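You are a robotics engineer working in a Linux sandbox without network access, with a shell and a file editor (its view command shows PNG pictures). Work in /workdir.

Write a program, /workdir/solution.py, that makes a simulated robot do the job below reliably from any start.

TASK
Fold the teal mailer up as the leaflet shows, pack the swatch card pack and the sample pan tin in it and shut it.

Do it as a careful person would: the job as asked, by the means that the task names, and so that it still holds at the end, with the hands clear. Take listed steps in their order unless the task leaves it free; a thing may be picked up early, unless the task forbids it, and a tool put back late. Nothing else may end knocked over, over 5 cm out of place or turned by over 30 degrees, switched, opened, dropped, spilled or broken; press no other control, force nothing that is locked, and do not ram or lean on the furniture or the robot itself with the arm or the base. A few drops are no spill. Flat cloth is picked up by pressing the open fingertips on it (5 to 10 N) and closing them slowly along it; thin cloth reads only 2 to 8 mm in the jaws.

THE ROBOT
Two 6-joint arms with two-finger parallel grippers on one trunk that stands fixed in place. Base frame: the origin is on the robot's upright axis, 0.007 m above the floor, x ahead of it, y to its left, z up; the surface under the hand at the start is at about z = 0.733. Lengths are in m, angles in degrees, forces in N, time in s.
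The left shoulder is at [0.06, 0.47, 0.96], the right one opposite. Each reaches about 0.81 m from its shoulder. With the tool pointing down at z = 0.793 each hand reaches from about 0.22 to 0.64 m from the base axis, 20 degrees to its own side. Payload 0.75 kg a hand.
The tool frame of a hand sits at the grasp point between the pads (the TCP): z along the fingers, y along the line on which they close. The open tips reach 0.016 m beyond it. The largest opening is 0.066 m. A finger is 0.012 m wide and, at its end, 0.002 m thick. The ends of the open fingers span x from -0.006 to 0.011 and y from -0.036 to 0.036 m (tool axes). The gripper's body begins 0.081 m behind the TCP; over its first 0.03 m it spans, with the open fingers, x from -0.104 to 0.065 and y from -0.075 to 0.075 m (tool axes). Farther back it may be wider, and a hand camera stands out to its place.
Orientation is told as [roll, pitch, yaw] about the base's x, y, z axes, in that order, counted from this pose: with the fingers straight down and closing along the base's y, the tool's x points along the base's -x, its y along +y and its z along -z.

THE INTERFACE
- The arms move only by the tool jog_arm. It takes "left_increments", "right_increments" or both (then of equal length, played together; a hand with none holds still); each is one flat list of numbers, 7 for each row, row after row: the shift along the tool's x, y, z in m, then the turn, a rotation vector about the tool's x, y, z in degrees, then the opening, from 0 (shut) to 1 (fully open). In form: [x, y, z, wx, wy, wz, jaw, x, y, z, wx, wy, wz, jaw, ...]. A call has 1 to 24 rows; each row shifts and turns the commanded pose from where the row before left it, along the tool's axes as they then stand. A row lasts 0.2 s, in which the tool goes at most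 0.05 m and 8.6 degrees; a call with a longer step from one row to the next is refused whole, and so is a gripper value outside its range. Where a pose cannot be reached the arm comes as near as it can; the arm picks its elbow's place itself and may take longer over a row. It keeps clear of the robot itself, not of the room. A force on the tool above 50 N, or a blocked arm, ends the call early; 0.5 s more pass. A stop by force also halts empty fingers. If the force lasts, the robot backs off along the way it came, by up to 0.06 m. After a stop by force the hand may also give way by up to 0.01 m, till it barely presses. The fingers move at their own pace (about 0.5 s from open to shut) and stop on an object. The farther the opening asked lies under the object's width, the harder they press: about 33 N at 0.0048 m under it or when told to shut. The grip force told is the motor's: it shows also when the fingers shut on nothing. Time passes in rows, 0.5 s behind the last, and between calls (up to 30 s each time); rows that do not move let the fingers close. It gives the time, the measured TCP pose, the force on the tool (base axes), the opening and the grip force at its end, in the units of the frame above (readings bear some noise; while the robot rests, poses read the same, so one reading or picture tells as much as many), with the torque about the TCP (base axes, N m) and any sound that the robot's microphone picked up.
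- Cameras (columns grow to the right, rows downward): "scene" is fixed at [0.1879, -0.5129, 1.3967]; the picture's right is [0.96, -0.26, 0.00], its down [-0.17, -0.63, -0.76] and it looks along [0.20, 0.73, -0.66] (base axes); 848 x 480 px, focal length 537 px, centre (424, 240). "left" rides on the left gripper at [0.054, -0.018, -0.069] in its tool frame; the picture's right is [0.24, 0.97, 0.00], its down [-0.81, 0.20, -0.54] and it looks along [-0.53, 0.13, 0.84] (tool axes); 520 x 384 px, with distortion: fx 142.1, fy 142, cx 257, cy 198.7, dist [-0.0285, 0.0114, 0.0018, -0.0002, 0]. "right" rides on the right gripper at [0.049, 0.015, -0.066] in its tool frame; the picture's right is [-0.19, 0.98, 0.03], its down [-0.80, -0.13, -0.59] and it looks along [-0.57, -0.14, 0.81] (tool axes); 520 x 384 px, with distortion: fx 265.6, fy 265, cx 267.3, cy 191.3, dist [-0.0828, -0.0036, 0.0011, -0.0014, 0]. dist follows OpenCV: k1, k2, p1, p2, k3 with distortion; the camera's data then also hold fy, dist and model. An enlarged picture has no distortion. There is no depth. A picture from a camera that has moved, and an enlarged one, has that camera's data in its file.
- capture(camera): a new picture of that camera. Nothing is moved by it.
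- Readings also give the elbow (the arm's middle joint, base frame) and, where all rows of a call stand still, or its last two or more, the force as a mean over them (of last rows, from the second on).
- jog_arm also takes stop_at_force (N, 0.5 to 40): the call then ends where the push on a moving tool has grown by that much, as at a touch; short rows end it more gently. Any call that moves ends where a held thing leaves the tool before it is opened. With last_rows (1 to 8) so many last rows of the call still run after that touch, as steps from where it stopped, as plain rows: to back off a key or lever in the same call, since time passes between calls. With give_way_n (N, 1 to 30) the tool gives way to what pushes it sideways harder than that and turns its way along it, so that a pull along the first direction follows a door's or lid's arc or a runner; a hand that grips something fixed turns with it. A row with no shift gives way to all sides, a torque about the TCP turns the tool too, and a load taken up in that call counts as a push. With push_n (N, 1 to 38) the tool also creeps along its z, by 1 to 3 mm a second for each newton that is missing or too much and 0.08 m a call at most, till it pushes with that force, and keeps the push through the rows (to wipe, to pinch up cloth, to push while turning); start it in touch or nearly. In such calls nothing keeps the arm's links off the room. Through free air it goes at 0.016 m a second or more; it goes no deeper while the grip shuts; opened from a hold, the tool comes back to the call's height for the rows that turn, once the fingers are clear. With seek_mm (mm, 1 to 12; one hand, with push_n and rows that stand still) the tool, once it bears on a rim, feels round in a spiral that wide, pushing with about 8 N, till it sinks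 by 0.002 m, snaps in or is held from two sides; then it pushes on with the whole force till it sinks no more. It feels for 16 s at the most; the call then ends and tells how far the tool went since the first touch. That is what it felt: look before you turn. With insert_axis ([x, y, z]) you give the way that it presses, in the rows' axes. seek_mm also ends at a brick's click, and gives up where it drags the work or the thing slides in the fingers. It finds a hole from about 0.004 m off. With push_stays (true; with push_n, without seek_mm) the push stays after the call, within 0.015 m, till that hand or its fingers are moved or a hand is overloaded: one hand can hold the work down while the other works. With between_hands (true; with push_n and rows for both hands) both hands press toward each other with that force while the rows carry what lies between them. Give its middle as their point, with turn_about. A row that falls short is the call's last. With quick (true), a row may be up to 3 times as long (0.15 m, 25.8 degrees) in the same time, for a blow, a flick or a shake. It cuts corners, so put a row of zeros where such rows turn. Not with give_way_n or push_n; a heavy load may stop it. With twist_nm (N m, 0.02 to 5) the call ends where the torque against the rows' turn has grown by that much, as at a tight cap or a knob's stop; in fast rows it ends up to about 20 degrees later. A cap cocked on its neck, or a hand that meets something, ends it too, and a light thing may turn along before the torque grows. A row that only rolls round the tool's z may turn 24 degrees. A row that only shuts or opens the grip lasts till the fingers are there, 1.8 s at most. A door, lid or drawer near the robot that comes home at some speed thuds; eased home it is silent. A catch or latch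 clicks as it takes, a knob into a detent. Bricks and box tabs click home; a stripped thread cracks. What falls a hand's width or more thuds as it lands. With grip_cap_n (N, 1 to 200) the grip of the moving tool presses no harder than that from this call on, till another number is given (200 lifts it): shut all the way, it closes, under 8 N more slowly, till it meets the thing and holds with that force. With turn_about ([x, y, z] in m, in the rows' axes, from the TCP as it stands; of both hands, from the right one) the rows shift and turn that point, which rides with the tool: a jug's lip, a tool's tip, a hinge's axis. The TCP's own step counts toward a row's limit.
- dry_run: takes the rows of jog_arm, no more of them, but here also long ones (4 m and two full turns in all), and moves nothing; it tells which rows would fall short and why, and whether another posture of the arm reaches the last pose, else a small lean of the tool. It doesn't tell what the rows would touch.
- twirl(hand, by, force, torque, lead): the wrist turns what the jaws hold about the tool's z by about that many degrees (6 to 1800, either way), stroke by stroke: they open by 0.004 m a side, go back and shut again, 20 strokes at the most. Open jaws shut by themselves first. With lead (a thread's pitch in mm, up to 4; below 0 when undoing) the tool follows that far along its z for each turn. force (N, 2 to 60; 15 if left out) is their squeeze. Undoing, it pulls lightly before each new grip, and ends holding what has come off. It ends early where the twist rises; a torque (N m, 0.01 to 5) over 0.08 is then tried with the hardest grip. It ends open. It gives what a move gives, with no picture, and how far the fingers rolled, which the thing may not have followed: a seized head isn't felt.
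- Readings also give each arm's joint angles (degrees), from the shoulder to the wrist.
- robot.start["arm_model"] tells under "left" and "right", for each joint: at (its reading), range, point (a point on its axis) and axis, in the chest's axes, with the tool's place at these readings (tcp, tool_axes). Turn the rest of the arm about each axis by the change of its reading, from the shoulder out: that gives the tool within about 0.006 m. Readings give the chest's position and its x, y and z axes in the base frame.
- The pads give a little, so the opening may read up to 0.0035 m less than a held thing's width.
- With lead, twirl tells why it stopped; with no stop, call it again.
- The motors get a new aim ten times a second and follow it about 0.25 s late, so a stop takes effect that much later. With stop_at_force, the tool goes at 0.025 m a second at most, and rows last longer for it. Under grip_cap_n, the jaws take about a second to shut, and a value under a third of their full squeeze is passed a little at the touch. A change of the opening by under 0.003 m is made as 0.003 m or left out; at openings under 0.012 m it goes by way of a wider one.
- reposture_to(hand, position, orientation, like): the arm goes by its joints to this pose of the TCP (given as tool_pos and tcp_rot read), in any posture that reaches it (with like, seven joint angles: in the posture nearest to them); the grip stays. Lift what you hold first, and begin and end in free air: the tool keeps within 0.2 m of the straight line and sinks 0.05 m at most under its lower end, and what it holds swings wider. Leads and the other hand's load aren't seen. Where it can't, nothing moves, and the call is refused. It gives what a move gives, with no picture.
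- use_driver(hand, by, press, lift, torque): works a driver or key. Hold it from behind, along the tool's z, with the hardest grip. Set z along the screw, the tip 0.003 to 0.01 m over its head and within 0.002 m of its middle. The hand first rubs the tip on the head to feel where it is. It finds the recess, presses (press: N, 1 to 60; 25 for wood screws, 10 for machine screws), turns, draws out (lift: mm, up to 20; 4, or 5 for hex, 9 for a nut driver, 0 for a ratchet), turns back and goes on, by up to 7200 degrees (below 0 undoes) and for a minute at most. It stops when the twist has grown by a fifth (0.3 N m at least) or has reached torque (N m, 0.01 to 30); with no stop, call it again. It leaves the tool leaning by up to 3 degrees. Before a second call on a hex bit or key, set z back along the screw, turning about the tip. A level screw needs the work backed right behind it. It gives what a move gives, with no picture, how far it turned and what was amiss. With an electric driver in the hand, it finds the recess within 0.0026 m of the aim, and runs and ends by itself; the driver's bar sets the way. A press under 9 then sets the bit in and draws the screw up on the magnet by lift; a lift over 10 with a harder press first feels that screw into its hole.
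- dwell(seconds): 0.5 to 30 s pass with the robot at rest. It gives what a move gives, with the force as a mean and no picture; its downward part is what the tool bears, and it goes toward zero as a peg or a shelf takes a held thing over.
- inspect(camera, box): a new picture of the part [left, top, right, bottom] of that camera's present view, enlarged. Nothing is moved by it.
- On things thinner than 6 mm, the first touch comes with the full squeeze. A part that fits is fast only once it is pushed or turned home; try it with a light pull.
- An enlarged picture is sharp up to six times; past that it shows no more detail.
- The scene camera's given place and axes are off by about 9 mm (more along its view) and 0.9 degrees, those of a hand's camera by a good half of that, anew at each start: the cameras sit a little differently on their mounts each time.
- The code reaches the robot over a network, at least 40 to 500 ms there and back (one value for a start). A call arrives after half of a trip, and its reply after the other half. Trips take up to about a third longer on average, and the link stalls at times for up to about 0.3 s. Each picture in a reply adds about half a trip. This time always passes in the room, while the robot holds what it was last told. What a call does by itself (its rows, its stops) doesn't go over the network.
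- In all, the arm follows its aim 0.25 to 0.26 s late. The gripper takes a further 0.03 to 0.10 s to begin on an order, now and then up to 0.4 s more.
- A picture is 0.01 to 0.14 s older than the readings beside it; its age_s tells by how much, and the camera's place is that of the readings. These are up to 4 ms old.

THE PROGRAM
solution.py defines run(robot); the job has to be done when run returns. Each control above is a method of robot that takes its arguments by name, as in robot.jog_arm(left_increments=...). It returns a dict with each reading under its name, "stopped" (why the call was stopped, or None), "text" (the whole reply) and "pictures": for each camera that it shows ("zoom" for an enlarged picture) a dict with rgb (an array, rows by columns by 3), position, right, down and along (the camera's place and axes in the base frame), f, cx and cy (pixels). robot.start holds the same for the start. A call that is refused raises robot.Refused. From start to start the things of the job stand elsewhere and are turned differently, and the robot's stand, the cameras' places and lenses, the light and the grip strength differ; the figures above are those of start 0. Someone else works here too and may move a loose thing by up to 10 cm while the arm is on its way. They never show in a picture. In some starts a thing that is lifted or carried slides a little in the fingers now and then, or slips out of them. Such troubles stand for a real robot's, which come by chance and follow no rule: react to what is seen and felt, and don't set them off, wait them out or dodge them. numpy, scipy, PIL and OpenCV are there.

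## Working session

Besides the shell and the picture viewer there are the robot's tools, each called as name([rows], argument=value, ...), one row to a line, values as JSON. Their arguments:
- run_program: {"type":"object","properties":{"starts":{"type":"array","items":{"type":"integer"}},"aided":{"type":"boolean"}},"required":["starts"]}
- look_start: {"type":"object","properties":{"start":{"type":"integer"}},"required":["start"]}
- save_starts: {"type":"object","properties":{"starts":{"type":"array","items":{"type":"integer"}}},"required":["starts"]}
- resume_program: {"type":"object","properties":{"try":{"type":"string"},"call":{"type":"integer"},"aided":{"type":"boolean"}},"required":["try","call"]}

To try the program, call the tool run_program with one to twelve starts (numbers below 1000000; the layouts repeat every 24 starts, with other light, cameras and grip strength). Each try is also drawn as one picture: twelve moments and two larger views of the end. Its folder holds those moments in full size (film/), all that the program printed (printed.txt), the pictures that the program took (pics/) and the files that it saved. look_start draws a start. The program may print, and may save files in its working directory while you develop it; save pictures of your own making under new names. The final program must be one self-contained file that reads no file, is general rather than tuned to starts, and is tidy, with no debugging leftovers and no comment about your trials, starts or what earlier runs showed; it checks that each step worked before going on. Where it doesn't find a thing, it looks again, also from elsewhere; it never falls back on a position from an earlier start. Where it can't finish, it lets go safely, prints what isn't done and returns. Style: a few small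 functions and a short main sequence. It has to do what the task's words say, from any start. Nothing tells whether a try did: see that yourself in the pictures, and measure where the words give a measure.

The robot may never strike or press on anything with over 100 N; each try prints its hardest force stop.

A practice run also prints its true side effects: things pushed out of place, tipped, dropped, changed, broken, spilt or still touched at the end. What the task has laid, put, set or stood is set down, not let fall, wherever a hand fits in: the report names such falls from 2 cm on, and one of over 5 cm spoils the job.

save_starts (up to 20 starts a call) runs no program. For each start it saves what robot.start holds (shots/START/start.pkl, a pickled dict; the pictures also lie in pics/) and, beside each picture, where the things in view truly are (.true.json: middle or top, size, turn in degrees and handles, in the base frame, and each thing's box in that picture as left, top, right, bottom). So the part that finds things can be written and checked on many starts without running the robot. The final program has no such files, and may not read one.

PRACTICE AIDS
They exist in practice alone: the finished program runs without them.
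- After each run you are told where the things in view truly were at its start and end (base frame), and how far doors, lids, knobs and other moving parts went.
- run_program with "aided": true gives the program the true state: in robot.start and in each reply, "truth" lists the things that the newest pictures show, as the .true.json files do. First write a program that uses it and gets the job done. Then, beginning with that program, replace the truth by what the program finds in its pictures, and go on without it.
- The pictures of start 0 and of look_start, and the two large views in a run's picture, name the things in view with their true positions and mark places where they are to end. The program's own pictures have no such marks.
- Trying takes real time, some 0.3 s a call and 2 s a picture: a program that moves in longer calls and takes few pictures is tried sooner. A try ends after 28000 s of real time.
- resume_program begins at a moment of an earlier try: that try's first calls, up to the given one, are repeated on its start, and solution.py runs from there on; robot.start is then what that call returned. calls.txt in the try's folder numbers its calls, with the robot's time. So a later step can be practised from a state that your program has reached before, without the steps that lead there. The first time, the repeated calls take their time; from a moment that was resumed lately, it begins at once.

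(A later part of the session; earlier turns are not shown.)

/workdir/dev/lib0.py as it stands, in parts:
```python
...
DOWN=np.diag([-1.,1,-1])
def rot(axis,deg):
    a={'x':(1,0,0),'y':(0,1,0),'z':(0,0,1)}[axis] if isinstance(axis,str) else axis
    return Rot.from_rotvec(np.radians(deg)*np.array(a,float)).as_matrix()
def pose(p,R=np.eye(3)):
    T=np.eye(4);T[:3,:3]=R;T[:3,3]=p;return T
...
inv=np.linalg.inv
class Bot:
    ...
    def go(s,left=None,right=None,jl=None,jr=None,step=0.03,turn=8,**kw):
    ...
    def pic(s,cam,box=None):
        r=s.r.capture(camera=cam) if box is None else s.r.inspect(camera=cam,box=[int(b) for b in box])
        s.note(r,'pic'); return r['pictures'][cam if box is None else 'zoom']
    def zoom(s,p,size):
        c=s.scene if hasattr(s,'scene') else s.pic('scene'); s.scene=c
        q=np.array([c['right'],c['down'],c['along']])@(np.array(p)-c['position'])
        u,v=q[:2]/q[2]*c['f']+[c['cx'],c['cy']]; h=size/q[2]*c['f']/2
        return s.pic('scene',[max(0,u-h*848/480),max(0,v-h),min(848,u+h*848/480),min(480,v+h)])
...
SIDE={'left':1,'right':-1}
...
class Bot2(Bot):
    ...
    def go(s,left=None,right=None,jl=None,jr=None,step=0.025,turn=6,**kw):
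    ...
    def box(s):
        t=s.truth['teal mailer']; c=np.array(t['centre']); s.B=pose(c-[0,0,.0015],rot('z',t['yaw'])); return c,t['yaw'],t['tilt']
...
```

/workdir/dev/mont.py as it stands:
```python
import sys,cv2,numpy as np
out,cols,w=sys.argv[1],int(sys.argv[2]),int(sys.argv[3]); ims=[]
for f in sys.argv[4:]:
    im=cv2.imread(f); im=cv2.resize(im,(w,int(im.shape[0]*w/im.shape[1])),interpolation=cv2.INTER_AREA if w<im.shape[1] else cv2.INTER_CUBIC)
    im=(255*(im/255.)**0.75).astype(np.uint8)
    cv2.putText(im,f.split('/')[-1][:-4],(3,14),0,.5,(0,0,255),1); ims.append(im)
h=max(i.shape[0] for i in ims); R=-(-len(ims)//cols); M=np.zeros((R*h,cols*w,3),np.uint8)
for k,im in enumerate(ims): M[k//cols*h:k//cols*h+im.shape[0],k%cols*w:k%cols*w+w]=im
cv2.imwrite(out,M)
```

run_program(starts=[23], aided=true)

```text
start 23: the program ran to its end; ended at 28 s after 24 calls; force stops 1, the hardest at 58 N; side effects: post box is still touched; post box right inner is still touched; picture: runs/006_start23/film.png
truly, at the start (base frame, m): teal mailer middle [0.37, 0.098, 0.749], turned -97.0 degrees; swatch card pack middle [0.332, -0.267, 0.756], turned 110.0 degrees; teal mailer inside top [0.374, 0.097, 0.751], turned -97.0 degrees; sample pan tin middle [0.589, 0.262, 0.758], turned -125.0 degrees; teal mailer right inner wall middle [0.349, -0.077, 0.749], turned to -0.0 degrees (shut 90.0, open 0.0); teal mailer right wall top middle [0.353, -0.046, 0.749], turned to -0.0 degrees (shut 90.0, open 0.0); teal mailer right outer wall middle [0.357, -0.014, 0.749], turned to -0.0 degrees (shut 90.0, open 0.0); teal mailer right front ear middle [0.279, 0.005, 0.749], turned to -0.0 degrees (shut 90.0, open 0.0); teal mailer right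 back ear middle [0.436, -0.013, 0.749], turned to 0.0 degrees (shut 90.0, open 0.0); teal mailer right lid wing middle [0.518, -0.013, 0.749], turned to 0.0 degrees (shut 90.0, open 0.0); teal mailer left front ear middle [0.303, 0.209, 0.749], turned to -0.0 degrees (shut 90.0, open 0.0); teal mailer front wall middle [0.29, 0.107, 0.749], turned to -0.0 degrees (shut 90.0, open 0.0); teal mailer back wall middle [0.45, 0.088, 0.749], turned to -0.0 degrees (shut 90.0, open 0.0); teal mailer left outer wall middle [0.383, 0.21, 0.749], turned to -0.0 degrees (shut 90.0, open 0.0); teal mailer left wall top middle [0.387, 0.242, 0.749], turned to -0.0 degrees (shut 90.0, open 0.0); teal mailer left inner wall middle [0.391, 0.273, 0.749], turned to -0.0 degrees (shut 90.0, open 0.0)
truly, at the end (base frame, m): teal mailer middle [0.37, 0.098, 0.749], turned -97.0 degrees; swatch card pack middle [0.332, -0.267, 0.756], turned 110.0 degrees; teal mailer inside top [0.374, 0.097, 0.751], turned -97.0 degrees; sample pan tin middle [0.589, 0.262, 0.758], turned -125.0 degrees; teal mailer right inner wall middle [0.349, -0.077, 0.749], turned to 0.0 degrees (shut 90.0, open 0.0); teal mailer right wall top middle [0.353, -0.046, 0.749], turned to -0.0 degrees (shut 90.0, open 0.0); teal mailer right outer wall middle [0.357, -0.014, 0.75], turned to 0.0 degrees (shut 90.0, open 0.0); teal mailer left outer wall middle [0.383, 0.209, 0.749], turned to 0.0 degrees (shut 90.0, open 0.0); teal mailer right front ear middle [0.279, 0.005, 0.75], turned to 0.0 degrees (shut 90.0, open 0.0); teal mailer front wall middle [0.291, 0.107, 0.749], turned to 0.0 degrees (shut 90.0, open 0.0); teal mailer back wall middle [0.45, 0.088, 0.75], turned to 0.0 degrees (shut 90.0, open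 0.0); teal mailer left front ear middle [0.304, 0.209, 0.749], turned to 0.0 degrees (shut 90.0, open 0.0); teal mailer left back ear middle [0.461, 0.19, 0.75], turned to 0.0 degrees (shut 90.0, open 0.0); teal mailer left wall top middle [0.387, 0.242, 0.75], turned to -0.0 degrees (shut 90.0, open 0.0); teal mailer left inner wall middle [0.391, 0.273, 0.75], turned to -0.0 degrees (shut 90.0, open 0.0); teal mailer right back ear middle [0.436, -0.013, 0.75], turned to -0.0 degrees (shut 90.0, open 0.0)
truly, parts that move: teal mailer right inner wall turns from 90 (shut) to 0 (open) degrees: -0 at the start, -0 to -0 on the way, 0 at the end; teal mailer right wall top turns from 90 (shut) to 0 (open) degrees: -0 at the start, -0 to -0 on the way, -0 at the end; teal mailer right outer wall turns from 90 (shut) to 0 (open) degrees: -0 at the start, -0 to -0 on the way, 0 at the end; teal mailer right front ear turns from 90 (shut) to 0 (open) degrees: -0 at the start, -0 to -0 on the way, 0 at the end; teal mailer right back ear turns from 90 (shut) to 0 (open) degrees: 0 at the start, 0 to 0 on the way, -0 at the end; teal mailer right lid wing turns from 90 (shut) to 0 (open) degrees: 0 at the start, 0 to 0 on the way, 0 at the end; teal mailer left front ear turns from 90 (shut) to 0 (open) degrees: -0 at the start, -0 to -0 on the way, 0 at the end; teal mailer front wall turns from 90 (shut) to 0 (open) degrees: -0 at the start, -0 to -0 on the way, 0 at the end
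 l aim [-30.   0.  10.] read [-33.3  -2.5  10.3] F [-0.  1.  2.] box [-0.  0.  1.] -97.0 0 {}
 r aim [225. -25.  10.] read [225.7 -24.8  13. ] F [ 4. -4.  4.] box [-0.  0.  1.] -97.0 0 {}
 l aim [-30.   0.   5.] read [-33.   -2.2   5. ] F [2. 2. 2.] box [-0.  0.  1.] -97.0 0 {}
 r aim [225. -25.   5.] read [225.4 -23.9   8.4] F [ 4. -2.  4.] box [-0.  0.  1.] -97.0 0 {}
 l aim [-30.   0.   0.] read [-33.4  -2.3   3.9] F [-3. -1. 11.] box [-0.  0.  1.] -97.0 0 {}
 r aim [225. -25.   0.] read [225.4 -23.6   5.5] F [14. -6. 14.] box [-0.  0.  1.] -97.0 0 {}
 l aim [-30.   0.  -5.] read [-33.5  -1.9   3.7] F [-7. -5. 19.] box [-0.  0.  1.] -97.0 0 {}
 r aim [225. -25.  -5.] read [225.1 -23.2   5.5] F [24. -9. 27.] box [-0.  0.  1.] -97.0 0 {}
STOP stopped in row 1 (right hand): the force on the tool passed its limit at 58 N (the readings are from after the stop); the commanded pose is now the measured one
 l aim [-30.   0. -10.] read [-33.4  -2.1   4. ] F [-2. -4.  7.] box [-0.  0.  1.] -97.0 0 {}
 r aim [225. -25. -10.] read [225.2 -23.4   5.6] F [ 7. -2.  9.] box [-0.  0.  1.] -97.0 0 {}
 l aim [-30.   0. -15.] read [-33.4  -2.1   4. ] F [-5. -7.  8.] box [-0.  0.  1.] -97.0 0 {}
 r aim [225. -25. -15.] read [224.9 -23.2   5.8] F [13. -5. 15.] box [-0.  0.  1.] -97.0 0 {}
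 r aim [220. -25. -10.] read [221.6 -23.9   6.9] F [ 3. -1. -5.] box [-0.  0.  1.] -97.0 0 {}
 r aim [215. -25. -10.] read [215.9 -24.6   8.6] F [ 4. -4.  3.] box [-0.  0.  1.] -97.0 0 {}
 r aim [210. -25. -10.] read [211.7 -24.9   8.4] F [ 5. -4.  3.] box [-0.  0.  1.] -97.0 0 {}
 r aim [205. -25. -10.] read [206.1 -24.2   8.4] F [ 6. -4.  3.] box [-0.  0.  1.] -97.0 0 {}
 r aim [200. -25. -10.] read [200.8 -22.9   8.6] F [ 7. -4.  5.] box [-0.  0.  1.] -97.0 0 {}
 r aim [195. -25. -10.] read [196.5 -22.6   8.7] F [ 7. -4.  6.] box [-0.  0.  1.] -97.0 0 {}
 r aim [190. -25. -10.] read [191.1 -22.1   8.9] F [ 8. -2.  7.] box [-0.  0.  1.] -97.0 0 {}
 r aim [185. -25. -10.] read [186.3 -21.8   8.8] F [ 9. -4.  5.] box [-0.  0.  1.] -97.0 0 {}
 r aim [180. -25. -10.] read [181.5 -22.3   8.7] F [ 7. -4.  5.] box [-0.  0.  1.] -97.0 0 {}
 r aim [175. -25. -10.] read [176.7 -21.9   8.9] F [ 8. -4.  6.] box [-0.  0.  1.] -97.0 0 {}
16
```

```bash
cd /workdir && python3 dev/mont.py view/m.png 2 700 $(ls runs/006_start23/pics/*.png | tail -6 | head -4)
```

```text
(no output)
```

View /workdir/view/m.png

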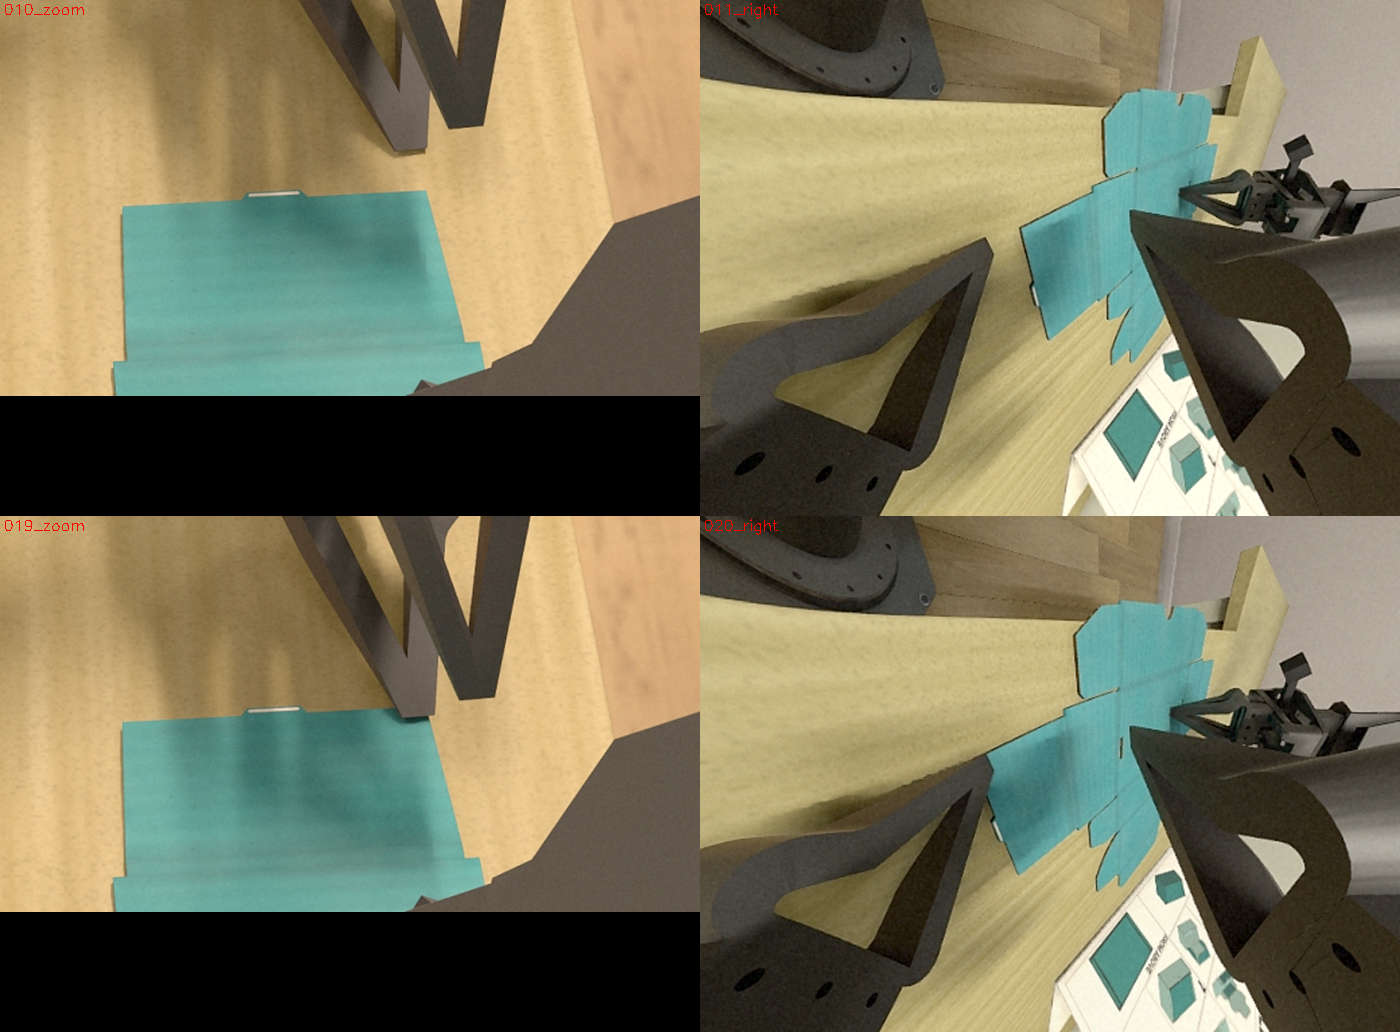

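```bash
cd /workdir && cat > dev/a3.py <<'E'
import sys; sys.path.insert(0,'dev')
from lib0 import *
np.set_printoptions(precision=2)
ims=[]
for i in range(24):
    s=pickle.load(open(f'shots/{i}/start.pkl','rb'))
    o=f"{i} sc f{s['pictures']['scene']['f']:.0f} {s['pictures']['scene'].get('model','')}"
    for h in SIDE:
        p=s['pictures'][h]; M=pose(s[h+'_tool_pos'],Rot.from_euler('xyz',s[h+'_tcp_rot'],degrees=True).as_matrix()@DOWN)
        C=inv(M)@pose(p['position'],np.c_[p['right'],p['down'],p['along']])
        o+=f" | {p['f']:.0f} {p.get('model','')[:3]} {p['dist'][0] if 'dist' in p else 0:.2f} {(C[:3,3]*1000).round().astype(int)}"
        if i<12: ims.append(cv2.resize(p['rgb'][...,::-1],(260,192),interpolation=cv2.INTER_AREA))
    print(o)
cv2.imwrite('view/m.png',np.vstack([np.hstack(ims[k:k+6]) for k in range(0,24,6)]))
E
python3 dev/a3.py
cat dev/lib0.py - > solution.py <<'E'
def run(robot):
    b=Bot2(robot); rng=np.random.default_rng(2); c,_,_=b.box(); P=[]
    for h,s in SIDE.items():
        o='left' if h=='right' else 'right'
        b.go(**{o:pose([.3,-s*.45,1.0],DOWN),h:pose([.38,c[1]+s*.1,.98],DOWN)},step=.04)
        for i in range(36):
            R=rot('x',-s*rng.uniform(-15,45))@rot('y',rng.uniform(-30,25))@rot('z',-s*rng.uniform(-30,150))@DOWN
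            p=c+rng.uniform(-1,1,3)*[.06,.1,0]-R[:,2]*rng.uniform(.07,.16)
            b.go(**{h:pose(p,R),'j'+h[0]:[1,1,.5,0][i%4]}); b.go(**{h:b.aim[h]})
            P.append((h,{k:v for k,v in b.last.items() if k!='truth'},b.dir[h].copy(),b.pic(h)))
    b.go(right=pose([.3,-.45,1.0],DOWN))
    P.append(('scene',b.last,None,b.zoom(c,.45)))
    pickle.dump(P,open('cal.pkl','wb'))
E
```

```text
0 sc f537  | 142 rad -0.03 [ 55 -18 -70] | 266 rad -0.08 [ 50  15 -66]
1 sc f565  | 166 rad -0.04 [ 48 -15 -68] | 201 rad -0.09 [ 45  15 -65]
2 sc f560  | 154 rad -0.07 [ 51 -14 -68] | 202 rad -0.10 [ 51  12 -67]
3 sc f567  | 242 rad -0.05 [ 49 -19 -69] | 185 rad -0.08 [ 49  17 -65]
4 sc f659  | 180 rad -0.10 [ 49 -20 -64] | 165 rad -0.08 [ 56  10 -67]
5 sc f649  | 190 rad -0.10 [ 48 -15 -65] | 176 rad -0.08 [ 52  16 -68]
6 sc f659  | 169 rad -0.09 [ 51 -16 -68] | 174 rad -0.03 [ 53   8 -65]
7 sc f659  | 185 rad -0.05 [ 48 -19 -69] | 147 rad -0.04 [ 51   6 -66]
8 sc f611  | 188 rad -0.02 [ 51 -16 -67] | 217 rad -0.10 [ 50   8 -67]
9 sc f659  | 170 rad -0.07 [ 48 -11 -64] | 251 rad -0.05 [ 48   8 -65]
10 sc f612  | 163 rad -0.07 [ 53 -11 -66] | 173 rad -0.06 [ 56  13 -67]
11 sc f530  | 184 rad -0.10 [ 56 -11 -66] | 180 rad -0.03 [ 50  12 -63]
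12 sc f659  | 181 rad -0.07 [ 53 -19 -68] | 158 rad -0.06 [ 47  11 -63]
13 sc f554  | 184 rad -0.04 [ 49  -8 -65] | 200 rad -0.06 [ 47  17 -68]
14 sc f659  | 169 rad -0.03 [ 51  -7 -64] | 184 rad -0.09 [ 51  14 -64]
15 sc f659  | 180 rad -0.07 [ 46  -8 -64] | 205 rad -0.07 [ 55  13 -67]
16 sc f659  | 195 rad -0.04 [ 51 -18 -66] | 187 rad -0.07 [ 46  14 -65]
17 sc f659  | 192 rad -0.05 [ 48 -14 -65] | 163 rad -0.07 [ 53  12 -68]
18 sc f659  | 256 rad -0.04 [ 49 -15 -69] | 190 rad -0.08 [ 58   8 -68]
19 sc f418  | 194 rad -0.09 [ 54  -8 -69] | 147 rad -0.03 [ 54  16 -66]
20 sc f565  | 159 rad -0.07 [ 55 -16 -69] | 208 rad -0.07 [ 56   9 -68]
21 sc f659  | 178 rad -0.03 [ 53 -12 -68] | 151 rad -0.03 [ 56  12 -66]
22 sc f659  | 170 rad -0.04 [ 50 -15 -69] | 185 rad -0.07 [ 51  10 -68]
23 sc f508  | 189 rad -0.08 [ 51  -9 -65] | 158 rad -0.06 [ 49  15 -65]
```

View /workdir/view/m.png

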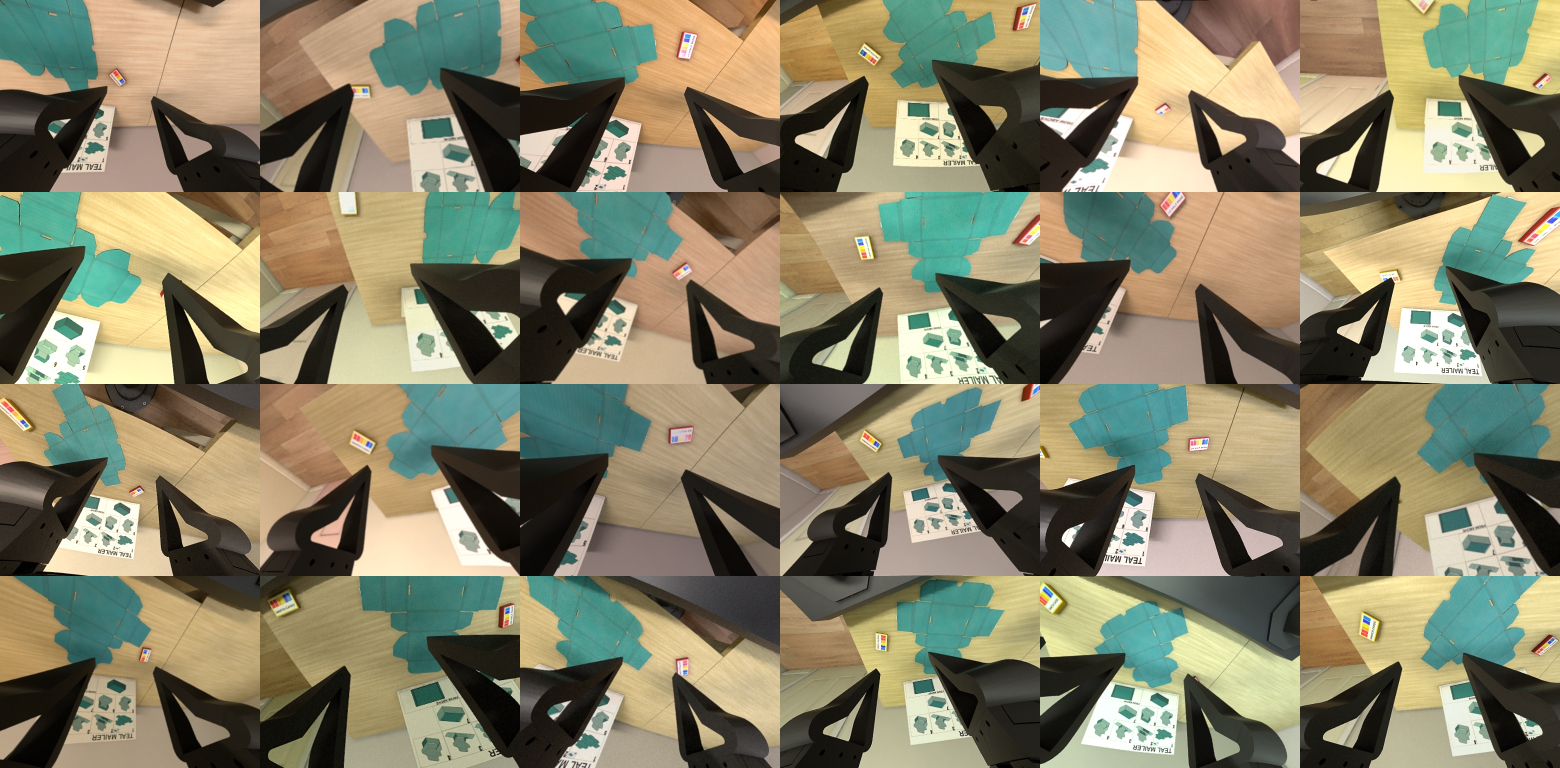

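run_program(starts=[23,20], aided=true)

```text
start 23: the program ran to its end; ended at 357 s after 222 calls; force stops 0; side effects: none; picture: runs/007_start23/film.png
truly, at the start (base frame, m): teal mailer middle [0.37, 0.098, 0.749], turned -97.0 degrees; swatch card pack middle [0.332, -0.267, 0.756], turned 110.0 degrees; teal mailer inside top [0.374, 0.097, 0.751], turned -97.0 degrees; sample pan tin middle [0.589, 0.262, 0.758], turned -125.0 degrees; teal mailer right inner wall middle [0.349, -0.077, 0.749], turned to -0.0 degrees (shut 90.0, open 0.0); teal mailer right wall top middle [0.353, -0.046, 0.749], turned to -0.0 degrees (shut 90.0, open 0.0); teal mailer right outer wall middle [0.357, -0.014, 0.749], turned to -0.0 degrees (shut 90.0, open 0.0); teal mailer right front ear middle [0.279, 0.005, 0.749], turned to -0.0 degrees (shut 90.0, open 0.0); teal mailer right back ear middle [0.436, -0.013, 0.749], turned to 0.0 degrees (shut 90.0, open 0.0); teal mailer right lid wing middle [0.518, -0.013, 0.749], turned to 0.0 degrees (shut 90.0, open 0.0); teal mailer left front ear middle [0.303, 0.209, 0.749], turned to -0.0 degrees (shut 90.0, open 0.0); teal mailer front wall middle [0.29, 0.107, 0.749], turned to -0.0 degrees (shut 90.0, open 0.0); teal mailer back wall middle [0.45, 0.088, 0.749], turned to -0.0 degrees (shut 90.0, open 0.0); teal mailer left outer wall middle [0.383, 0.21, 0.749], turned to -0.0 degrees (shut 90.0, open 0.0); teal mailer left wall top middle [0.387, 0.242, 0.749], turned to -0.0 degrees (shut 90.0, open 0.0); teal mailer left inner wall middle [0.391, 0.273, 0.749], turned to -0.0 degrees (shut 90.0, open 0.0)
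truly, at the end (base frame, m): teal mailer middle [0.37, 0.098, 0.749], turned -97.0 degrees; swatch card pack middle [0.332, -0.267, 0.756], turned 110.0 degrees; teal mailer inside top [0.374, 0.097, 0.751], turned -97.0 degrees; sample pan tin middle [0.589, 0.262, 0.758], turned -125.0 degrees; teal mailer front wall middle [0.29, 0.107, 0.749], turned to -0.0 degrees (shut 90.0, open 0.0); teal mailer right front ear middle [0.279, 0.005, 0.749], turned to -0.0 degrees (shut 90.0, open 0.0); teal mailer left front ear middle [0.303, 0.209, 0.749], turned to -0.0 degrees (shut 90.0, open 0.0); teal mailer right outer wall middle [0.357, -0.014, 0.749], turned to -0.0 degrees (shut 90.0, open 0.0); teal mailer left outer wall middle [0.383, 0.21, 0.749], turned to -0.0 degrees (shut 90.0, open 0.0); teal mailer right wall top middle [0.353, -0.046, 0.749], turned to -0.0 degrees (shut 90.0, open 0.0); teal mailer left wall top middle [0.387, 0.242, 0.749], turned to -0.0 degrees (shut 90.0, open 0.0); teal mailer back wall middle [0.45, 0.088, 0.749], turned to -0.0 degrees (shut 90.0, open 0.0); teal mailer right inner wall middle [0.349, -0.077, 0.749], turned to -0.0 degrees (shut 90.0, open 0.0); teal mailer left inner wall middle [0.391, 0.273, 0.749], turned to -0.0 degrees (shut 90.0, open 0.0); teal mailer right back ear middle [0.436, -0.013, 0.749], turned to 0.0 degrees (shut 90.0, open 0.0); teal mailer left back ear middle [0.461, 0.19, 0.749], turned to 0.0 degrees (shut 90.0, open 0.0)
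truly, parts that move: teal mailer right inner wall turns from 90 (shut) to 0 (open) degrees: -0 at the start, -0 to -0 on the way, -0 at the end; teal mailer right wall top turns from 90 (shut) to 0 (open) degrees: -0 at the start, -0 to -0 on the way, -0 at the end; teal mailer right outer wall turns from 90 (shut) to 0 (open) degrees: -0 at the start, -0 to -0 on the way, -0 at the end; teal mailer right front ear turns from 90 (shut) to 0 (open) degrees: -0 at the start, -0 to -0 on the way, -0 at the end; teal mailer right back ear turns from 90 (shut) to 0 (open) degrees: 0 at the start, 0 to 0 on the way, 0 at the end; teal mailer right lid wing turns from 90 (shut) to 0 (open) degrees: 0 at the start, 0 to 0 on the way, 0 at the end; teal mailer left front ear turns from 90 (shut) to 0 (open) degrees: -0 at the start, -0 to -0 on the way, -0 at the end; teal mailer front wall turns from 90 (shut) to 0 (open) degrees: -0 at the start, -0 to -0 on the way, -0 at the end

start 20: the program ran to its end; ended at 292 s after 221 calls; force stops 0; side effects: none; picture: runs/007_start20/film.png
truly, at the start (base frame, m): teal mailer middle [0.377, 0.059, 0.745], turned -113.0 degrees; swatch card pack middle [0.409, -0.2, 0.752], turned -25.0 degrees; teal mailer inside top [0.381, 0.058, 0.746], turned -113.0 degrees; sample pan tin middle [0.305, 0.296, 0.752], turned -145.0 degrees; teal mailer left front ear middle [0.344, 0.184, 0.745], turned to -0.0 degrees (shut 90.0, open 0.0); teal mailer left outer wall middle [0.421, 0.163, 0.745], turned to -0.0 degrees (shut 90.0, open 0.0); teal mailer left wall top middle [0.434, 0.193, 0.745], turned to -0.0 degrees (shut 90.0, open 0.0); teal mailer left inner wall middle [0.446, 0.221, 0.745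], turned to -0.0 degrees (shut 90.0, open 0.0); teal mailer front wall middle [0.303, 0.091, 0.745], turned to 0.0 degrees (shut 90.0, open 0.0); teal mailer right inner wall middle [0.308, -0.103, 0.745], turned to -0.0 degrees (shut 90.0, open 0.0); teal mailer right wall top middle [0.32, -0.074, 0.745], turned to -0.0 degrees (shut 90.0, open 0.0); teal mailer left back ear middle [0.49, 0.122, 0.745], turned to 0.0 degrees (shut 90.0, open 0.0); teal mailer right outer wall middle [0.333, -0.044, 0.745], turned to -0.0 degrees (shut 90.0, open 0.0); teal mailer right back ear middle [0.41, -0.066, 0.745], turned to 0.0 degrees (shut 90.0, open 0.0); teal mailer right front ear middle [0.264, -0.004, 0.745], turned to -0.0 degrees (shut 90.0, open 0.0); teal mailer back wall middle [0.451, 0.028, 0.745], turned to -0.0 degrees (shut 90.0, open 0.0)
truly, at the end (base frame, m): teal mailer middle [0.377, 0.059, 0.745], turned -113.0 degrees; swatch card pack middle [0.409, -0.2, 0.752], turned -25.0 degrees; teal mailer inside top [0.381, 0.058, 0.746], turned -113.0 degrees; sample pan tin middle [0.305, 0.296, 0.752], turned -145.0 degrees; teal mailer right lid wing middle [0.487, -0.089, 0.745], turned to 0.0 degrees (shut 90.0, open 0.0); teal mailer tuck flap middle [0.593, -0.033, 0.745], turned to -0.0 degrees (shut 90.0, open 0.0); teal mailer lid middle [0.524, -0.003, 0.745], turned to -0.0 degrees (shut 90.0, open 0.0); teal mailer right back ear middle [0.41, -0.066, 0.745], turned to 0.0 degrees (shut 90.0, open 0.0); teal mailer back wall middle [0.451, 0.028, 0.745], turned to -0.0 degrees (shut 90.0, open 0.0); teal mailer left lid wing middle [0.56, 0.082, 0.745], turned to 0.0 degrees (shut 90.0, open 0.0); teal mailer right outer wall middle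 [0.333, -0.044, 0.745], turned to -0.0 degrees (shut 90.0, open 0.0); teal mailer right wall top middle [0.32, -0.074, 0.745], turned to -0.0 degrees (shut 90.0, open 0.0); teal mailer left back ear middle [0.49, 0.122, 0.745], turned to 0.0 degrees (shut 90.0, open 0.0); teal mailer right inner wall middle [0.308, -0.103, 0.745], turned to -0.0 degrees (shut 90.0, open 0.0); teal mailer left outer wall middle [0.421, 0.163, 0.745], turned to -0.0 degrees (shut 90.0, open 0.0); teal mailer right front ear middle [0.264, -0.004, 0.745], turned to -0.0 degrees (shut 90.0, open 0.0)
truly, parts that move: teal mailer left front ear turns from 90 (shut) to 0 (open) degrees: -0 at the start, -0 to -0 on the way, -0 at the end; teal mailer left outer wall turns from 90 (shut) to 0 (open) degrees: -0 at the start, -0 to -0 on the way, -0 at the end; teal mailer left wall top turns from 90 (shut) to 0 (open) degrees: -0 at the start, -0 to -0 on the way, -0 at the end; teal mailer left inner wall turns from 90 (shut) to 0 (open) degrees: -0 at the start, -0 to -0 on the way, -0 at the end; teal mailer front wall turns from 90 (shut) to 0 (open) degrees: 0 at the start, 0 to 0 on the way, 0 at the end; teal mailer right inner wall turns from 90 (shut) to 0 (open) degrees: -0 at the start, -0 to -0 on the way, -0 at the end; teal mailer right wall top turns from 90 (shut) to 0 (open) degrees: -0 at the start, -0 to -0 on the way, -0 at the end; teal mailer left back ear turns from 90 (shut) to 0 (open) degrees: 0 at the start, 0 to 0 on the way, 0 at the end
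```

```bash
cd /workdir && mkdir -p src && cat > src/a_geom.py <<'E'
import cv2
import numpy as np
from scipy.optimize import least_squares
from scipy.spatial.transform import Rotation

# ---------------------------------------------------------------- geometry (mm and degrees throughout)

X, Y, Z = np.eye(3)
DOWN = np.diag([-1.0, 1.0, -1.0])
inv, norm = np.linalg.inv, np.linalg.norm


def unit(v):
    return np.asarray(v, float) / max(norm(v), 1e-12)


def cos(deg):
    return np.cos(np.radians(deg))


def sin(deg):
    return np.sin(np.radians(deg))


def atan2(y, x):
    return np.degrees(np.arctan2(y, x))


def wrap(deg, period=360):
    return (deg + period / 2) % period - period / 2


def rot(vector):
    """Rotation matrix of a rotation vector."""
    return cv2.Rodrigues(np.radians(np.asarray(vector, float)))[0]


def rotvec(R):
    return np.degrees(Rotation.from_matrix(R).as_rotvec())


def pose(p=(0, 0, 0), R=None):
    T = np.eye(4)
    T[:3, 3] = p
    if R is not None:
        T[:3, :3] = R
    return T


def nudge(six):
    """Pose of a shift and a rotation vector."""
    return pose(six[:3], rot(six[3:6]))


def carry(T, points):
    return np.asarray(points, float) @ T[:3, :3].T + T[:3, 3]


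def blend(A, B, s):
    return pose(A[:3, 3] + s * (B[:3, 3] - A[:3, 3]), A[:3, :3] @ rot(s * rotvec(A[:3, :3].T @ B[:3, :3])))


# ---------------------------------------------------------------- the arms' kinematics

UPPER_ARM, FOREARM, WRIST_TO_TCP = np.array([59.55, 0, 300]), 300.0, 199.7
FLANGE = np.array([[0, 0, 1.0], [0, 1, 0], [-1, 0, 0]])


def shoulder(side):
    """side is +1 for the right arm and -1 for the left one."""
    return np.array([60.0, -470.0 * side, 960.0])


def forward(side, q):
    R = rot(side * q[0] * Z) @ rot(q[1] * Y)
    elbow = shoulder(side) + R @ UPPER_ARM
    R = R @ rot((q[2] - 90) * Y)
    wrist = elbow + R[:, 0] * FOREARM
    R = R @ rot(side * q[3] * X) @ rot(q[4] * Y) @ rot(side * q[5] * X)
    return pose(wrist + R[:, 0] * WRIST_TO_TCP, R @ FLANGE)


def inverse(side, T):
    d = T[:3, 3] - T[:3, 2] * WRIST_TO_TCP - shoulder(side)
    upper = norm(UPPER_ARM)
    span = min(norm(d), upper + FOREARM - 1e-3)
    at_shoulder, at_wrist = (np.degrees(np.arccos((a * a + span * span - b * b) / (2 * a * span)))
                             for a, b in ((upper, FOREARM), (FOREARM, upper)))
    heading, rise = atan2(d[1], d[0]), atan2(d[2], norm(d[:2]))
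    lean, dip = 90 - rise - at_shoulder - atan2(UPPER_ARM[0], UPPER_ARM[2]), at_wrist - rise
    R = (rot(heading * Z) @ rot(dip * Y)).T @ T[:3, :3] @ FLANGE.T
    return np.array([side * heading, lean, dip + 90 - lean, side * atan2(R[1, 0], -R[2, 0]),
                     atan2(norm(R[1:, 0]), R[0, 0]), side * atan2(R[0, 1], R[0, 2])])


def read_pose(reply, name):
    R = Rotation.from_euler("xyz", reply[name + "_tcp_rot"], degrees=True).as_matrix()
    return pose(1000 * np.array(reply[name + "_tool_pos"]), R @ DOWN)


E
cat > dev/cal1.py <<'E'
import sys,pickle,json; sys.path.insert(0,'src')
from a_geom import *
np.set_printoptions(precision=2,suppress=True,linewidth=200)
half=[(11,-109.3),(80,-109.3),(80,-107.8),(102,-106.5),(127,-92),(127,-58),(124,-54.8),(124,-52.8),(141.3,-52.8),(141.3,-48.7),(203,-45.7),(203,45.7),(141.3,48.7),(141.3,52.8),(124,52.8),(124,54.8),(127,58),(127,92),(102,106.5),(80,107.8),(72,109.4),(72,113),(80,114),(90,118.5),(100,127),(110,138.5),(120.5,153.5),(120.5,185.5),(72,202.7),(72,209.3),(67.3,209.3),(67.3,242),(65.8,249.7),(61.4,256.1),(55,260.5),(47.3,262)]
OUT=np.array(half+[(-x,y) for x,y in half[::-1]])
P=[];N=[]
for a,b in zip(OUT[:-1],OUT[1:]):
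    L=norm(b-a)
    if L<7: continue
    n=max(1,int(L/5))
    for s in (np.arange(n)+.5)/n:
        p=a+s*(b-a)
        if abs(p[0])>200 and abs(p[1])<14: continue
        P.append([*p,3]);N.append([(b-a)[1]/L,-(b-a)[0]/L,0])
P=np.array(P);N=np.array(N);TG=np.cross(Z,N)
def campose(p):
    U,_,V=np.linalg.svd(np.c_[p['right'],p['down'],p['along']]); return pose(1000*p['position'],U@V)
def proj(p,Q):
    z=np.maximum(Q[:,2:],1); xy=Q[:,:2]/z; r2=(xy**2).sum(1,keepdims=True); ok=Q[:,2]>10
    if 'dist' in p:
        k1,k2,p1,p2,k3=p['dist']; x,y=xy.T
        ok&=(1+3*k1*r2+5*k2*r2**2)[:,0]>.35; ok&=r2[:,0]<4
        xy=xy*(1+k1*r2+k2*r2**2)+np.c_[2*p1*x*y+p2*(r2[:,0]+2*x*x),p1*(r2[:,0]+2*y*y)+2*p2*x*y]
    uv=xy*[p['f'],p.get('fy',p['f'])]+[p['cx']-.5,p['cy']-.5]
    H,W=p['rgb'].shape[:2]
    return uv,ok&(uv>3).all(1)&(uv<[W-4,H-4]).all(1)
def masks(p):
    im=cv2.GaussianBlur(p['rgb'].astype(np.float32),(0,0),.8); r,g,b=im.transpose(2,0,1)
    t=((g+b)/2-r)/((g+b)/2+15); teal=t>.2; dark=(im.max(2)<70)&~teal
    return im,teal,dark
def match(p,C,im,teal,dark,rng):
    uv,ok=proj(p,carry(C,P)); u2,_=proj(p,carry(C,P+TG)); u3,_=proj(p,carry(C,P+N))
    t=u2-uv; t/=norm(t,axis=1,keepdims=True)+1e-9; n=np.c_[t[:,1],-t[:,0]]; n*=np.sign(((u3-uv)*n).sum(1))[:,None]
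    s=np.arange(-rng-5,rng+5.1,.5); G=(uv[:,None]+n[:,None]*s[None,:,None]).astype(np.float32)
    S=cv2.remap(im,G[...,0],G[...,1],cv2.INTER_LINEAR,borderMode=cv2.BORDER_REPLICATE)
    tc=np.median(im[teal],0); ring=cv2.dilate(teal.astype(np.uint8),np.ones((21,21)))>0; bg=unit(np.median(im[ring&~teal&~dark],0))
    u=tc-bg*(tc@bg); u/=u@tc; v=S@u
    g=v[:,:-2]-v[:,2:]; g[:,:8]=0; g[:,-8:]=0; k=g.argmax(1); i=np.arange(len(P))
    k=np.clip(k,8,g.shape[1]-9)
    w=np.maximum(g[i[:,None],k[:,None]+np.arange(-5,6)]-.3*g[i,k][:,None],0); off=(w*np.arange(-5,6)).sum(1)/(w.sum(1)+1e-9)*.5
    ok&=(v[i,k-7]>.4)&(v[i,k+9]<.25)&(S[i,k+9].max(1)>80)
    return ok,uv+n*(s[k+1]+off)[:,None],n
def fit(p,C):
    im,teal,dark=masks(p)
    if teal.sum()<2000: return None
    gx,gy=np.meshgrid(np.arange(-240,240,8.),np.arange(-150,300,8.)); G=np.c_[gx.ravel(),gy.ravel(),0*gx.ravel()+3]
    d=np.array([cv2.pointPolygonTest(OUT.astype(np.float32),(x,y),True) for x,y,_ in G]); m=abs(d)<30; G=G[m]; sg=np.sign(d[m])
    sc=np.where(teal,1,np.where(dark,0,-1)); best=None
    for a in np.arange(-8,8.1,1):
        for b in np.arange(-8,8.1,1):
            D=nudge([0,0,0,a,b,0])@C; uv,ok=proj(p,carry(D,G)); uv=uv[ok].astype(int); s=(sc[uv[:,1],uv[:,0]]*sg[ok]-.5).sum()
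            if best is None or s>best[0]: best=s,D
    C=best[1]
    for rng in (12,8,4,2):
        ok,q,n=match(p,C,im,teal,dark,rng)
        if ok.sum()<60: return None
        s=least_squares(lambda v:((proj(p,carry(nudge(v)@C,P[ok]))[0]-q[ok])*n[ok]).sum(1),np.zeros(6),loss='cauchy',f_scale=rng/4)
        C=nudge(s.x)@C
    return C,ok,q,n,s.fun
if __name__=='__main__':
  for d in sys.argv[1:]:
    i=int(d.split('start')[1]); bp=json.load(open('dev/poses.json'))[i%24]
    z=[t for t in json.load(open(f'shots/{i}/pics/000_scene.true.json'))['things'] if t['name']=='teal mailer'][0]['foot_top_z']
    B=pose([bp[0]*1000,bp[1]*1000,np.mean(z)*1000-1.5],rot(np.degrees(bp[2])*Z)); R=[]
    for h,r,dr,p in pickle.load(open(d+'/cal.pkl','rb')):
        f=fit(p,inv(campose(p))@B)
        if f is None: continue
        R.append((h,r,dr,p,f))
    print(len(R),np.array([np.median(abs(f[4][4])) for f in R]))
    pickle.dump((B,R),open(d+'/fit.pkl','wb'))
E
python3 dev/cal1.py runs/007_start23 runs/007_start20
cat > dev/cal2.py <<'E'
from cal1 import *
for d in sys.argv[1:]:
    B,R=pickle.load(open(d+'/fit.pkl','rb'))
    for h,side in(('left',-1),('right',1)):
        V=[v for v in R if v[0]==h and np.median(abs(v[4][4]))<.5]
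        M=[read_pose(v[1],h) for v in V]; Q=[inverse(side,m) for m in M]
        mounts=[inv(m)@campose(v[3]) for m,v in zip(M,V)]
        mount=mounts[0]
        M=[campose(v[3])@inv(mount) for v in V]; Q=[inverse(side,m) for m in M]
        print(d,h,len(V),'mount sd',np.std([m[:3,3] for m in mounts],0))
        def grav(q):
            T=forward(side,q); g=[]
            for j in range(6):
                dq=np.zeros(6);dq[j]=.1; g.append((carry(forward(side,q+dq),[-15,0,-110])-carry(T,[-15,0,-110]))[2]/np.radians(.1)/300)
            return np.array(g)
        Gv=[grav(q) for q in Q]
        for name,n in(('off',12),('lash',18),('grav',24),('base',30),('gain',36)):
            def res(x):
                x=np.r_[x,np.zeros(36-len(x))]; o=[]
                for q,v,g in zip(Q,V,Gv):
                    T=pose(shoulder(side))@nudge(x[24:30])@pose(-shoulder(side))@forward(side,q+x[:6]+x[12:18]*v[2]+x[18:24]*g+x[30:36]*(q-np.mean(Q,0))/100)
                    T2=B@inv(v[4][0])@inv(mount@nudge(x[6:12]))
                    o+=[*(T2[:3,3]-T[:3,3]),*(3*rotvec(T2[:3,:3]@T[:3,:3].T))]
                return np.r_[o,x*.02]
            s=least_squares(res,np.zeros(n)); e=s.fun[:-36].reshape(-1,6)
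            print(' ',name,e.std(0)/[1,1,1,3,3,3],s.x if n in(12,24) else s.x[-6:])
E
cd /workdir && PYTHONPATH=dev python3 dev/cal2.py runs/007_start23 runs/007_start20
```

```text
56 [0.13 0.14 0.17 0.18 0.1  0.21 0.11 0.18 0.15 0.11 0.17 0.14 0.14 0.14 0.12 0.15 0.16 0.12 0.17 0.19 0.08 0.1  0.14 0.12 0.15 0.18 0.13 0.26 0.14 0.1  0.1  0.14 0.09 0.13 0.12 0.08 0.12 0.09 0.17
 0.07 0.14 0.13 0.12 0.15 0.14 0.75 0.15 0.18 0.08 0.11 0.06 0.08 0.08 0.13 0.15 0.23]
73 [0.17 0.14 0.11 0.15 0.14 0.15 0.1  0.18 0.16 0.13 0.16 0.19 0.12 0.14 0.14 0.12 0.18 0.16 0.16 0.18 0.08 0.09 0.11 0.16 0.13 0.15 0.13 0.14 0.11 0.15 0.12 0.13 0.1  0.11 0.17 0.13 0.1  0.11 0.19
 0.13 0.17 0.13 0.14 0.12 0.11 0.12 0.14 0.15 0.13 0.21 0.12 0.13 0.12 0.1  0.21 0.15 0.09 0.18 0.09 0.22 0.12 0.12 0.15 0.15 0.22 0.17 0.18 0.2  0.18 0.19 0.08 0.06 0.2 ]Traceback (most recent call last):
  File "/workdir/dev/cal2.py", line 1, in <module>
    from cal1 import *
  File "/workdir/dev/cal1.py", line 2, in <module>
    from a_geom import *
  File "/workdir/src/a_geom.py", line 1, in <module>
    import cv2
ModuleNotFoundError: No module named 'cv2'
```

```bash
cd /workdir && python3 dev/cal2.py runs/007_start23 runs/007_start20
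```

```text
runs/007_start23 left 36 mount sd [0.13 0.15 0.18]
  off [0.45 0.56 0.7  0.16 0.13 0.12] [ 0.06  0.12 -0.19 -0.12  0.2  -0.73  3.19 -1.96 -7.03 -0.51  1.39 -1.62]
  lash [0.44 0.55 0.69 0.16 0.14 0.12] [ 0.   -0.02 -0.01  0.    0.02  0.  ]
  grav [0.42 0.52 0.68 0.16 0.13 0.13] [ 0.07  0.24 -0.57 -0.15  0.18 -0.69  3.17 -1.86 -7.14 -0.52  1.36 -1.63  0.   -0.02 -0.    0.    0.01  0.   -0.    0.06 -0.42  0.19 -0.46  2.22]
  base [0.37 0.51 0.62 0.12 0.13 0.11] [-1.39 -0.62  0.44  0.05 -0.29  0.03]
  gain [0.39 0.47 0.61 0.12 0.12 0.11] [-0.13  0.25 -0.21  0.   -0.16  0.02]
runs/007_start23 right 18 mount sd [0.15 0.18 0.13]
  off [1.07 2.3  1.42 0.22 0.23 0.23] [ 2.06 -0.31  0.33 -4.28 -1.16  0.13  2.7   1.67 -3.98 -0.34  1.58 -1.7 ]
  lash [1.11 1.95 1.45 0.28 0.23 0.24] [ 0.14  0.   -0.   -0.16  0.02  0.06]
  grav [1.02 1.9  1.42 0.27 0.22 0.22] [ 2.02 -0.44 -0.14 -4.02 -1.13  0.25  2.94  2.06 -3.69 -0.47  1.7  -1.8   0.13  0.05  0.02 -0.17 -0.01 -0.04 -0.   -0.15 -0.64 -3.25 -0.26  0.95]
  base [0.96 1.5  1.34 0.15 0.17 0.18] [-0.72  6.04 -3.86 -0.22  0.27  0.5 ]
  gain [0.89 1.46 1.21 0.13 0.17 0.18] [ 1.02  0.67  1.56 -0.09  0.16  0.29]
runs/007_start20 left 36 mount sd [0.14 0.18 0.16]
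  off [0.81 0.65 0.76 0.26 0.12 0.08] [-0.31 -0.49  0.9   1.4  -1.22 -3.33  3.64 -3.78  4.48  0.05  0.37 -0.36]
  lash [0.68 0.61 0.75 0.27 0.12 0.11] [ 0.04  0.   -0.02 -0.06  0.03  0.05]
  grav [0.63 0.64 0.67 0.26 0.13 0.11] [-0.3  -1.11  0.78  1.38 -1.28 -3.35  3.68 -4.13  5.19  0.07  0.38 -0.43  0.05 -0.01  0.   -0.04  0.04  0.05  0.   -0.27 -0.29 -0.19 -0.4   0.5 ]
  base [0.38 0.5  0.39 0.14 0.09 0.07] [-2.47  1.04 -0.72 -0.23 -0.8   0.19]
  gain [0.38 0.49 0.38 0.14 0.09 0.07] [ 0.14  0.07 -0.17  0.06 -0.08  0.02]
runs/007_start20 right 36 mount sd [0.15 0.17 0.13]
  off [0.89 0.74 0.98 0.18 0.2  0.14] [-0.51 -0.26  0.1   1.8  -0.12  3.31  2.51  4.86  5.22 -0.52 -0.45  1.31]
  lash [0.86 0.73 0.86 0.19 0.21 0.15] [-0.    0.01 -0.06 -0.03 -0.04 -0.  ]
  grav [0.85 0.73 0.8  0.18 0.21 0.15] [-0.5  -0.66  0.18  1.79 -0.16  3.3   2.46  4.62  5.52 -0.52 -0.45  1.33 -0.    0.01 -0.05 -0.03 -0.04 -0.01 -0.   -0.17 -0.01 -0.24 -0.32 -1.08]
  base [0.83 0.74 0.79 0.16 0.21 0.15] [-0.15 -0.97  1.92 -0.04  0.08 -0.21]
  gain [0.84 0.72 0.76 0.17 0.21 0.14] [0.21 0.34 0.   0.12 0.1  0.07]
```

```bash
cd /workdir && cat > dev/a4.py <<'E'
from cal1 import *
P_=pickle.load(open('runs/007_start23/cal.pkl','rb'))
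for h,r,d,p in P_[36:72:2]: print(r['t'],r[h+'_joint angles'],r[h+'_tool_pos'],r['stopped'],[l for l in r['text'].split('\n') if not l.startswith(('left_','right_','chest','t:')) and 'allow' not in l])
E
python3 dev/a4.py | cut -c1-330
```

```text
175.6 [-11.2, 1.6, 0.0, 148.8, 53.1, 45.3, -73.3] [0.2894, -0.3997, 0.833] None []
184.2 [-36.0, -20.1, 0.0, 150.6, 36.2, 64.7, -141.2] [0.2451, -0.4723, 0.9013] None []
193.6 [-3.2, 12.4, 0.0, 117.6, 0.8, 74.2, -21.0] [0.3303, -0.4824, 0.8651] None []
202.2 [44.9, -18.6, 0.0, 149.1, -3.5, 31.9, 57.1] [0.2413, -0.2986, 0.8782] None []
211.3 [11.2, -13.5, 0.0, 142.2, 23.8, 40.1, -47.7] [0.3128, -0.367, 0.8908] None []
219.9 [37.8, -20.7, 0.0, 141.5, -3.4, 44.7, 68.3] [0.2684, -0.3191, 0.9147] None []
228.1 [9.8, 7.3, 0.0, 131.6, -4.8, 59.0, 30.6] [0.2926, -0.4443, 0.834] None []
234.8 [22.5, -8.9, 0.0, 150.9, 39.6, 14.8, -5.2] [0.311, -0.3313, 0.8526] None []
243.2 [6.9, 8.8, 0.0, 129.4, 33.6, 53.7, -114.6] [0.3312, -0.3474, 0.8464] None []
254.8 [-5.0, 19.8, 0.0, 116.0, 8.9, 73.6, -106.8] [0.3322, -0.4639, 0.8345] None []
267.8 [-25.7, -26.0, 0.0, 156.9, 46.8, 58.6, -175.4] [0.2497, -0.4235, 0.9028] None []
278.1 [33.6, -11.0, 0.0, 153.3, 15.7, 15.6, 50.6] [0.2699, -0.3136, 0.8446] None []
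287.9 [18.5, -1.4, 0.0, 137.0, -1.5, 46.0, 29.6] [0.3042, -0.3922, 0.8475] None []
297.9 [13.0, 4.0, 0.0, 134.2, 1.9, 58.1, -99.5] [0.277, -0.4142, 0.8397] None []
314.0 [15.6, -5.8, 0.0, 132.9, 3.5, 72.8, -128.3] [0.25, -0.4048, 0.8962] None []
324.4 [29.5, -37.3, 0.0, 160.8, 14.2, 25.5, -41.2] [0.2412, -0.3431, 0.9003] None []
335.9 [22.8, -17.2, 0.0, 134.3, 12.7, 61.5, -30.1] [0.2684, -0.3407, 0.9319] None []
344.9 [10.4, 7.2, 0.0, 132.6, 2.5, 66.6, 38.7] [0.2571, -0.4259, 0.8422] None []
```

```bash
cd /workdir && cat runs/007_start23/printed.txt | head; sed -n 104,116p runs/007_start23/calls.txt | cut -c1-150; cat > dev/a4.py <<'E'
from cal1 import *
P_=pickle.load(open('runs/007_start23/cal.pkl','rb'))
for h,r,d,p in P_[0:1]+P_[35:38]: print(r['t'],r['right_joint angles'],r['right_tool_pos'],r['left_tool_pos'])
L=pickle.load(open('runs/004_start23/log.pkl','rb'))
for r in L:
    x=[l for l in r['text'].split('\n') if not l.startswith(('left_','right_','chest','t:')) and 'allow' not in l]
    if x and r['tag']=='jog': print(r['t'],x)
E
python3 dev/a4.py | cut -c1-700
```

```text
104 164.2 s jog_arm
105 165.3 s jog_arm
106 165.6 s capture
107 169.8 s jog_arm
108 170.7 s jog_arm
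109 171.0 s capture
110 172.2 s jog_arm
111 174.6 s jog_arm
112 175.6 s jog_arm
113 175.9 s capture
114 178.1 s jog_arm
115 179.1 s jog_arm
116 179.4 s capture
8.4 [4.3, -21.4, 0.0, 122.7, 0.7, 79.1, 4.2] [0.2978, -0.4498, 1.0024] [0.2984, 0.1228, 0.8333]
170.7 [4.2, -21.4, 0.0, 122.8, 0.7, 79.2, 4.2] [0.2975, -0.4502, 1.0023] [0.26, 0.0927, 0.838]
175.6 [-11.2, 1.6, 0.0, 148.8, 53.1, 45.3, -73.3] [0.2894, -0.3997, 0.833] [0.2475, 0.1084, 0.8285]
179.1 [21.9, -5.9, 0.0, 144.5, -4.3, 29.5, 23.1] [0.312, -0.3765, 0.8445] [0.2474, 0.1084, 0.8285]
27.1 ['right hand out of reach, approached as far as the arm can: row 14 (row 14: the arm is stretched; short by 0.021 m and 8.0 degrees)']
32.2 ['right hand out of reach, approached as far as the arm can: row 6 (row 6: joint 6 at its end (1 is at the shoulder); short by 0.001 m and 6.0 degrees)']
34.0 ['right hand out of reach, approached as far as the arm can: row 1 (row 1: joint 6 at its end (1 is at the shoulder); short by 0.001 m and 7.0 degrees)']
```

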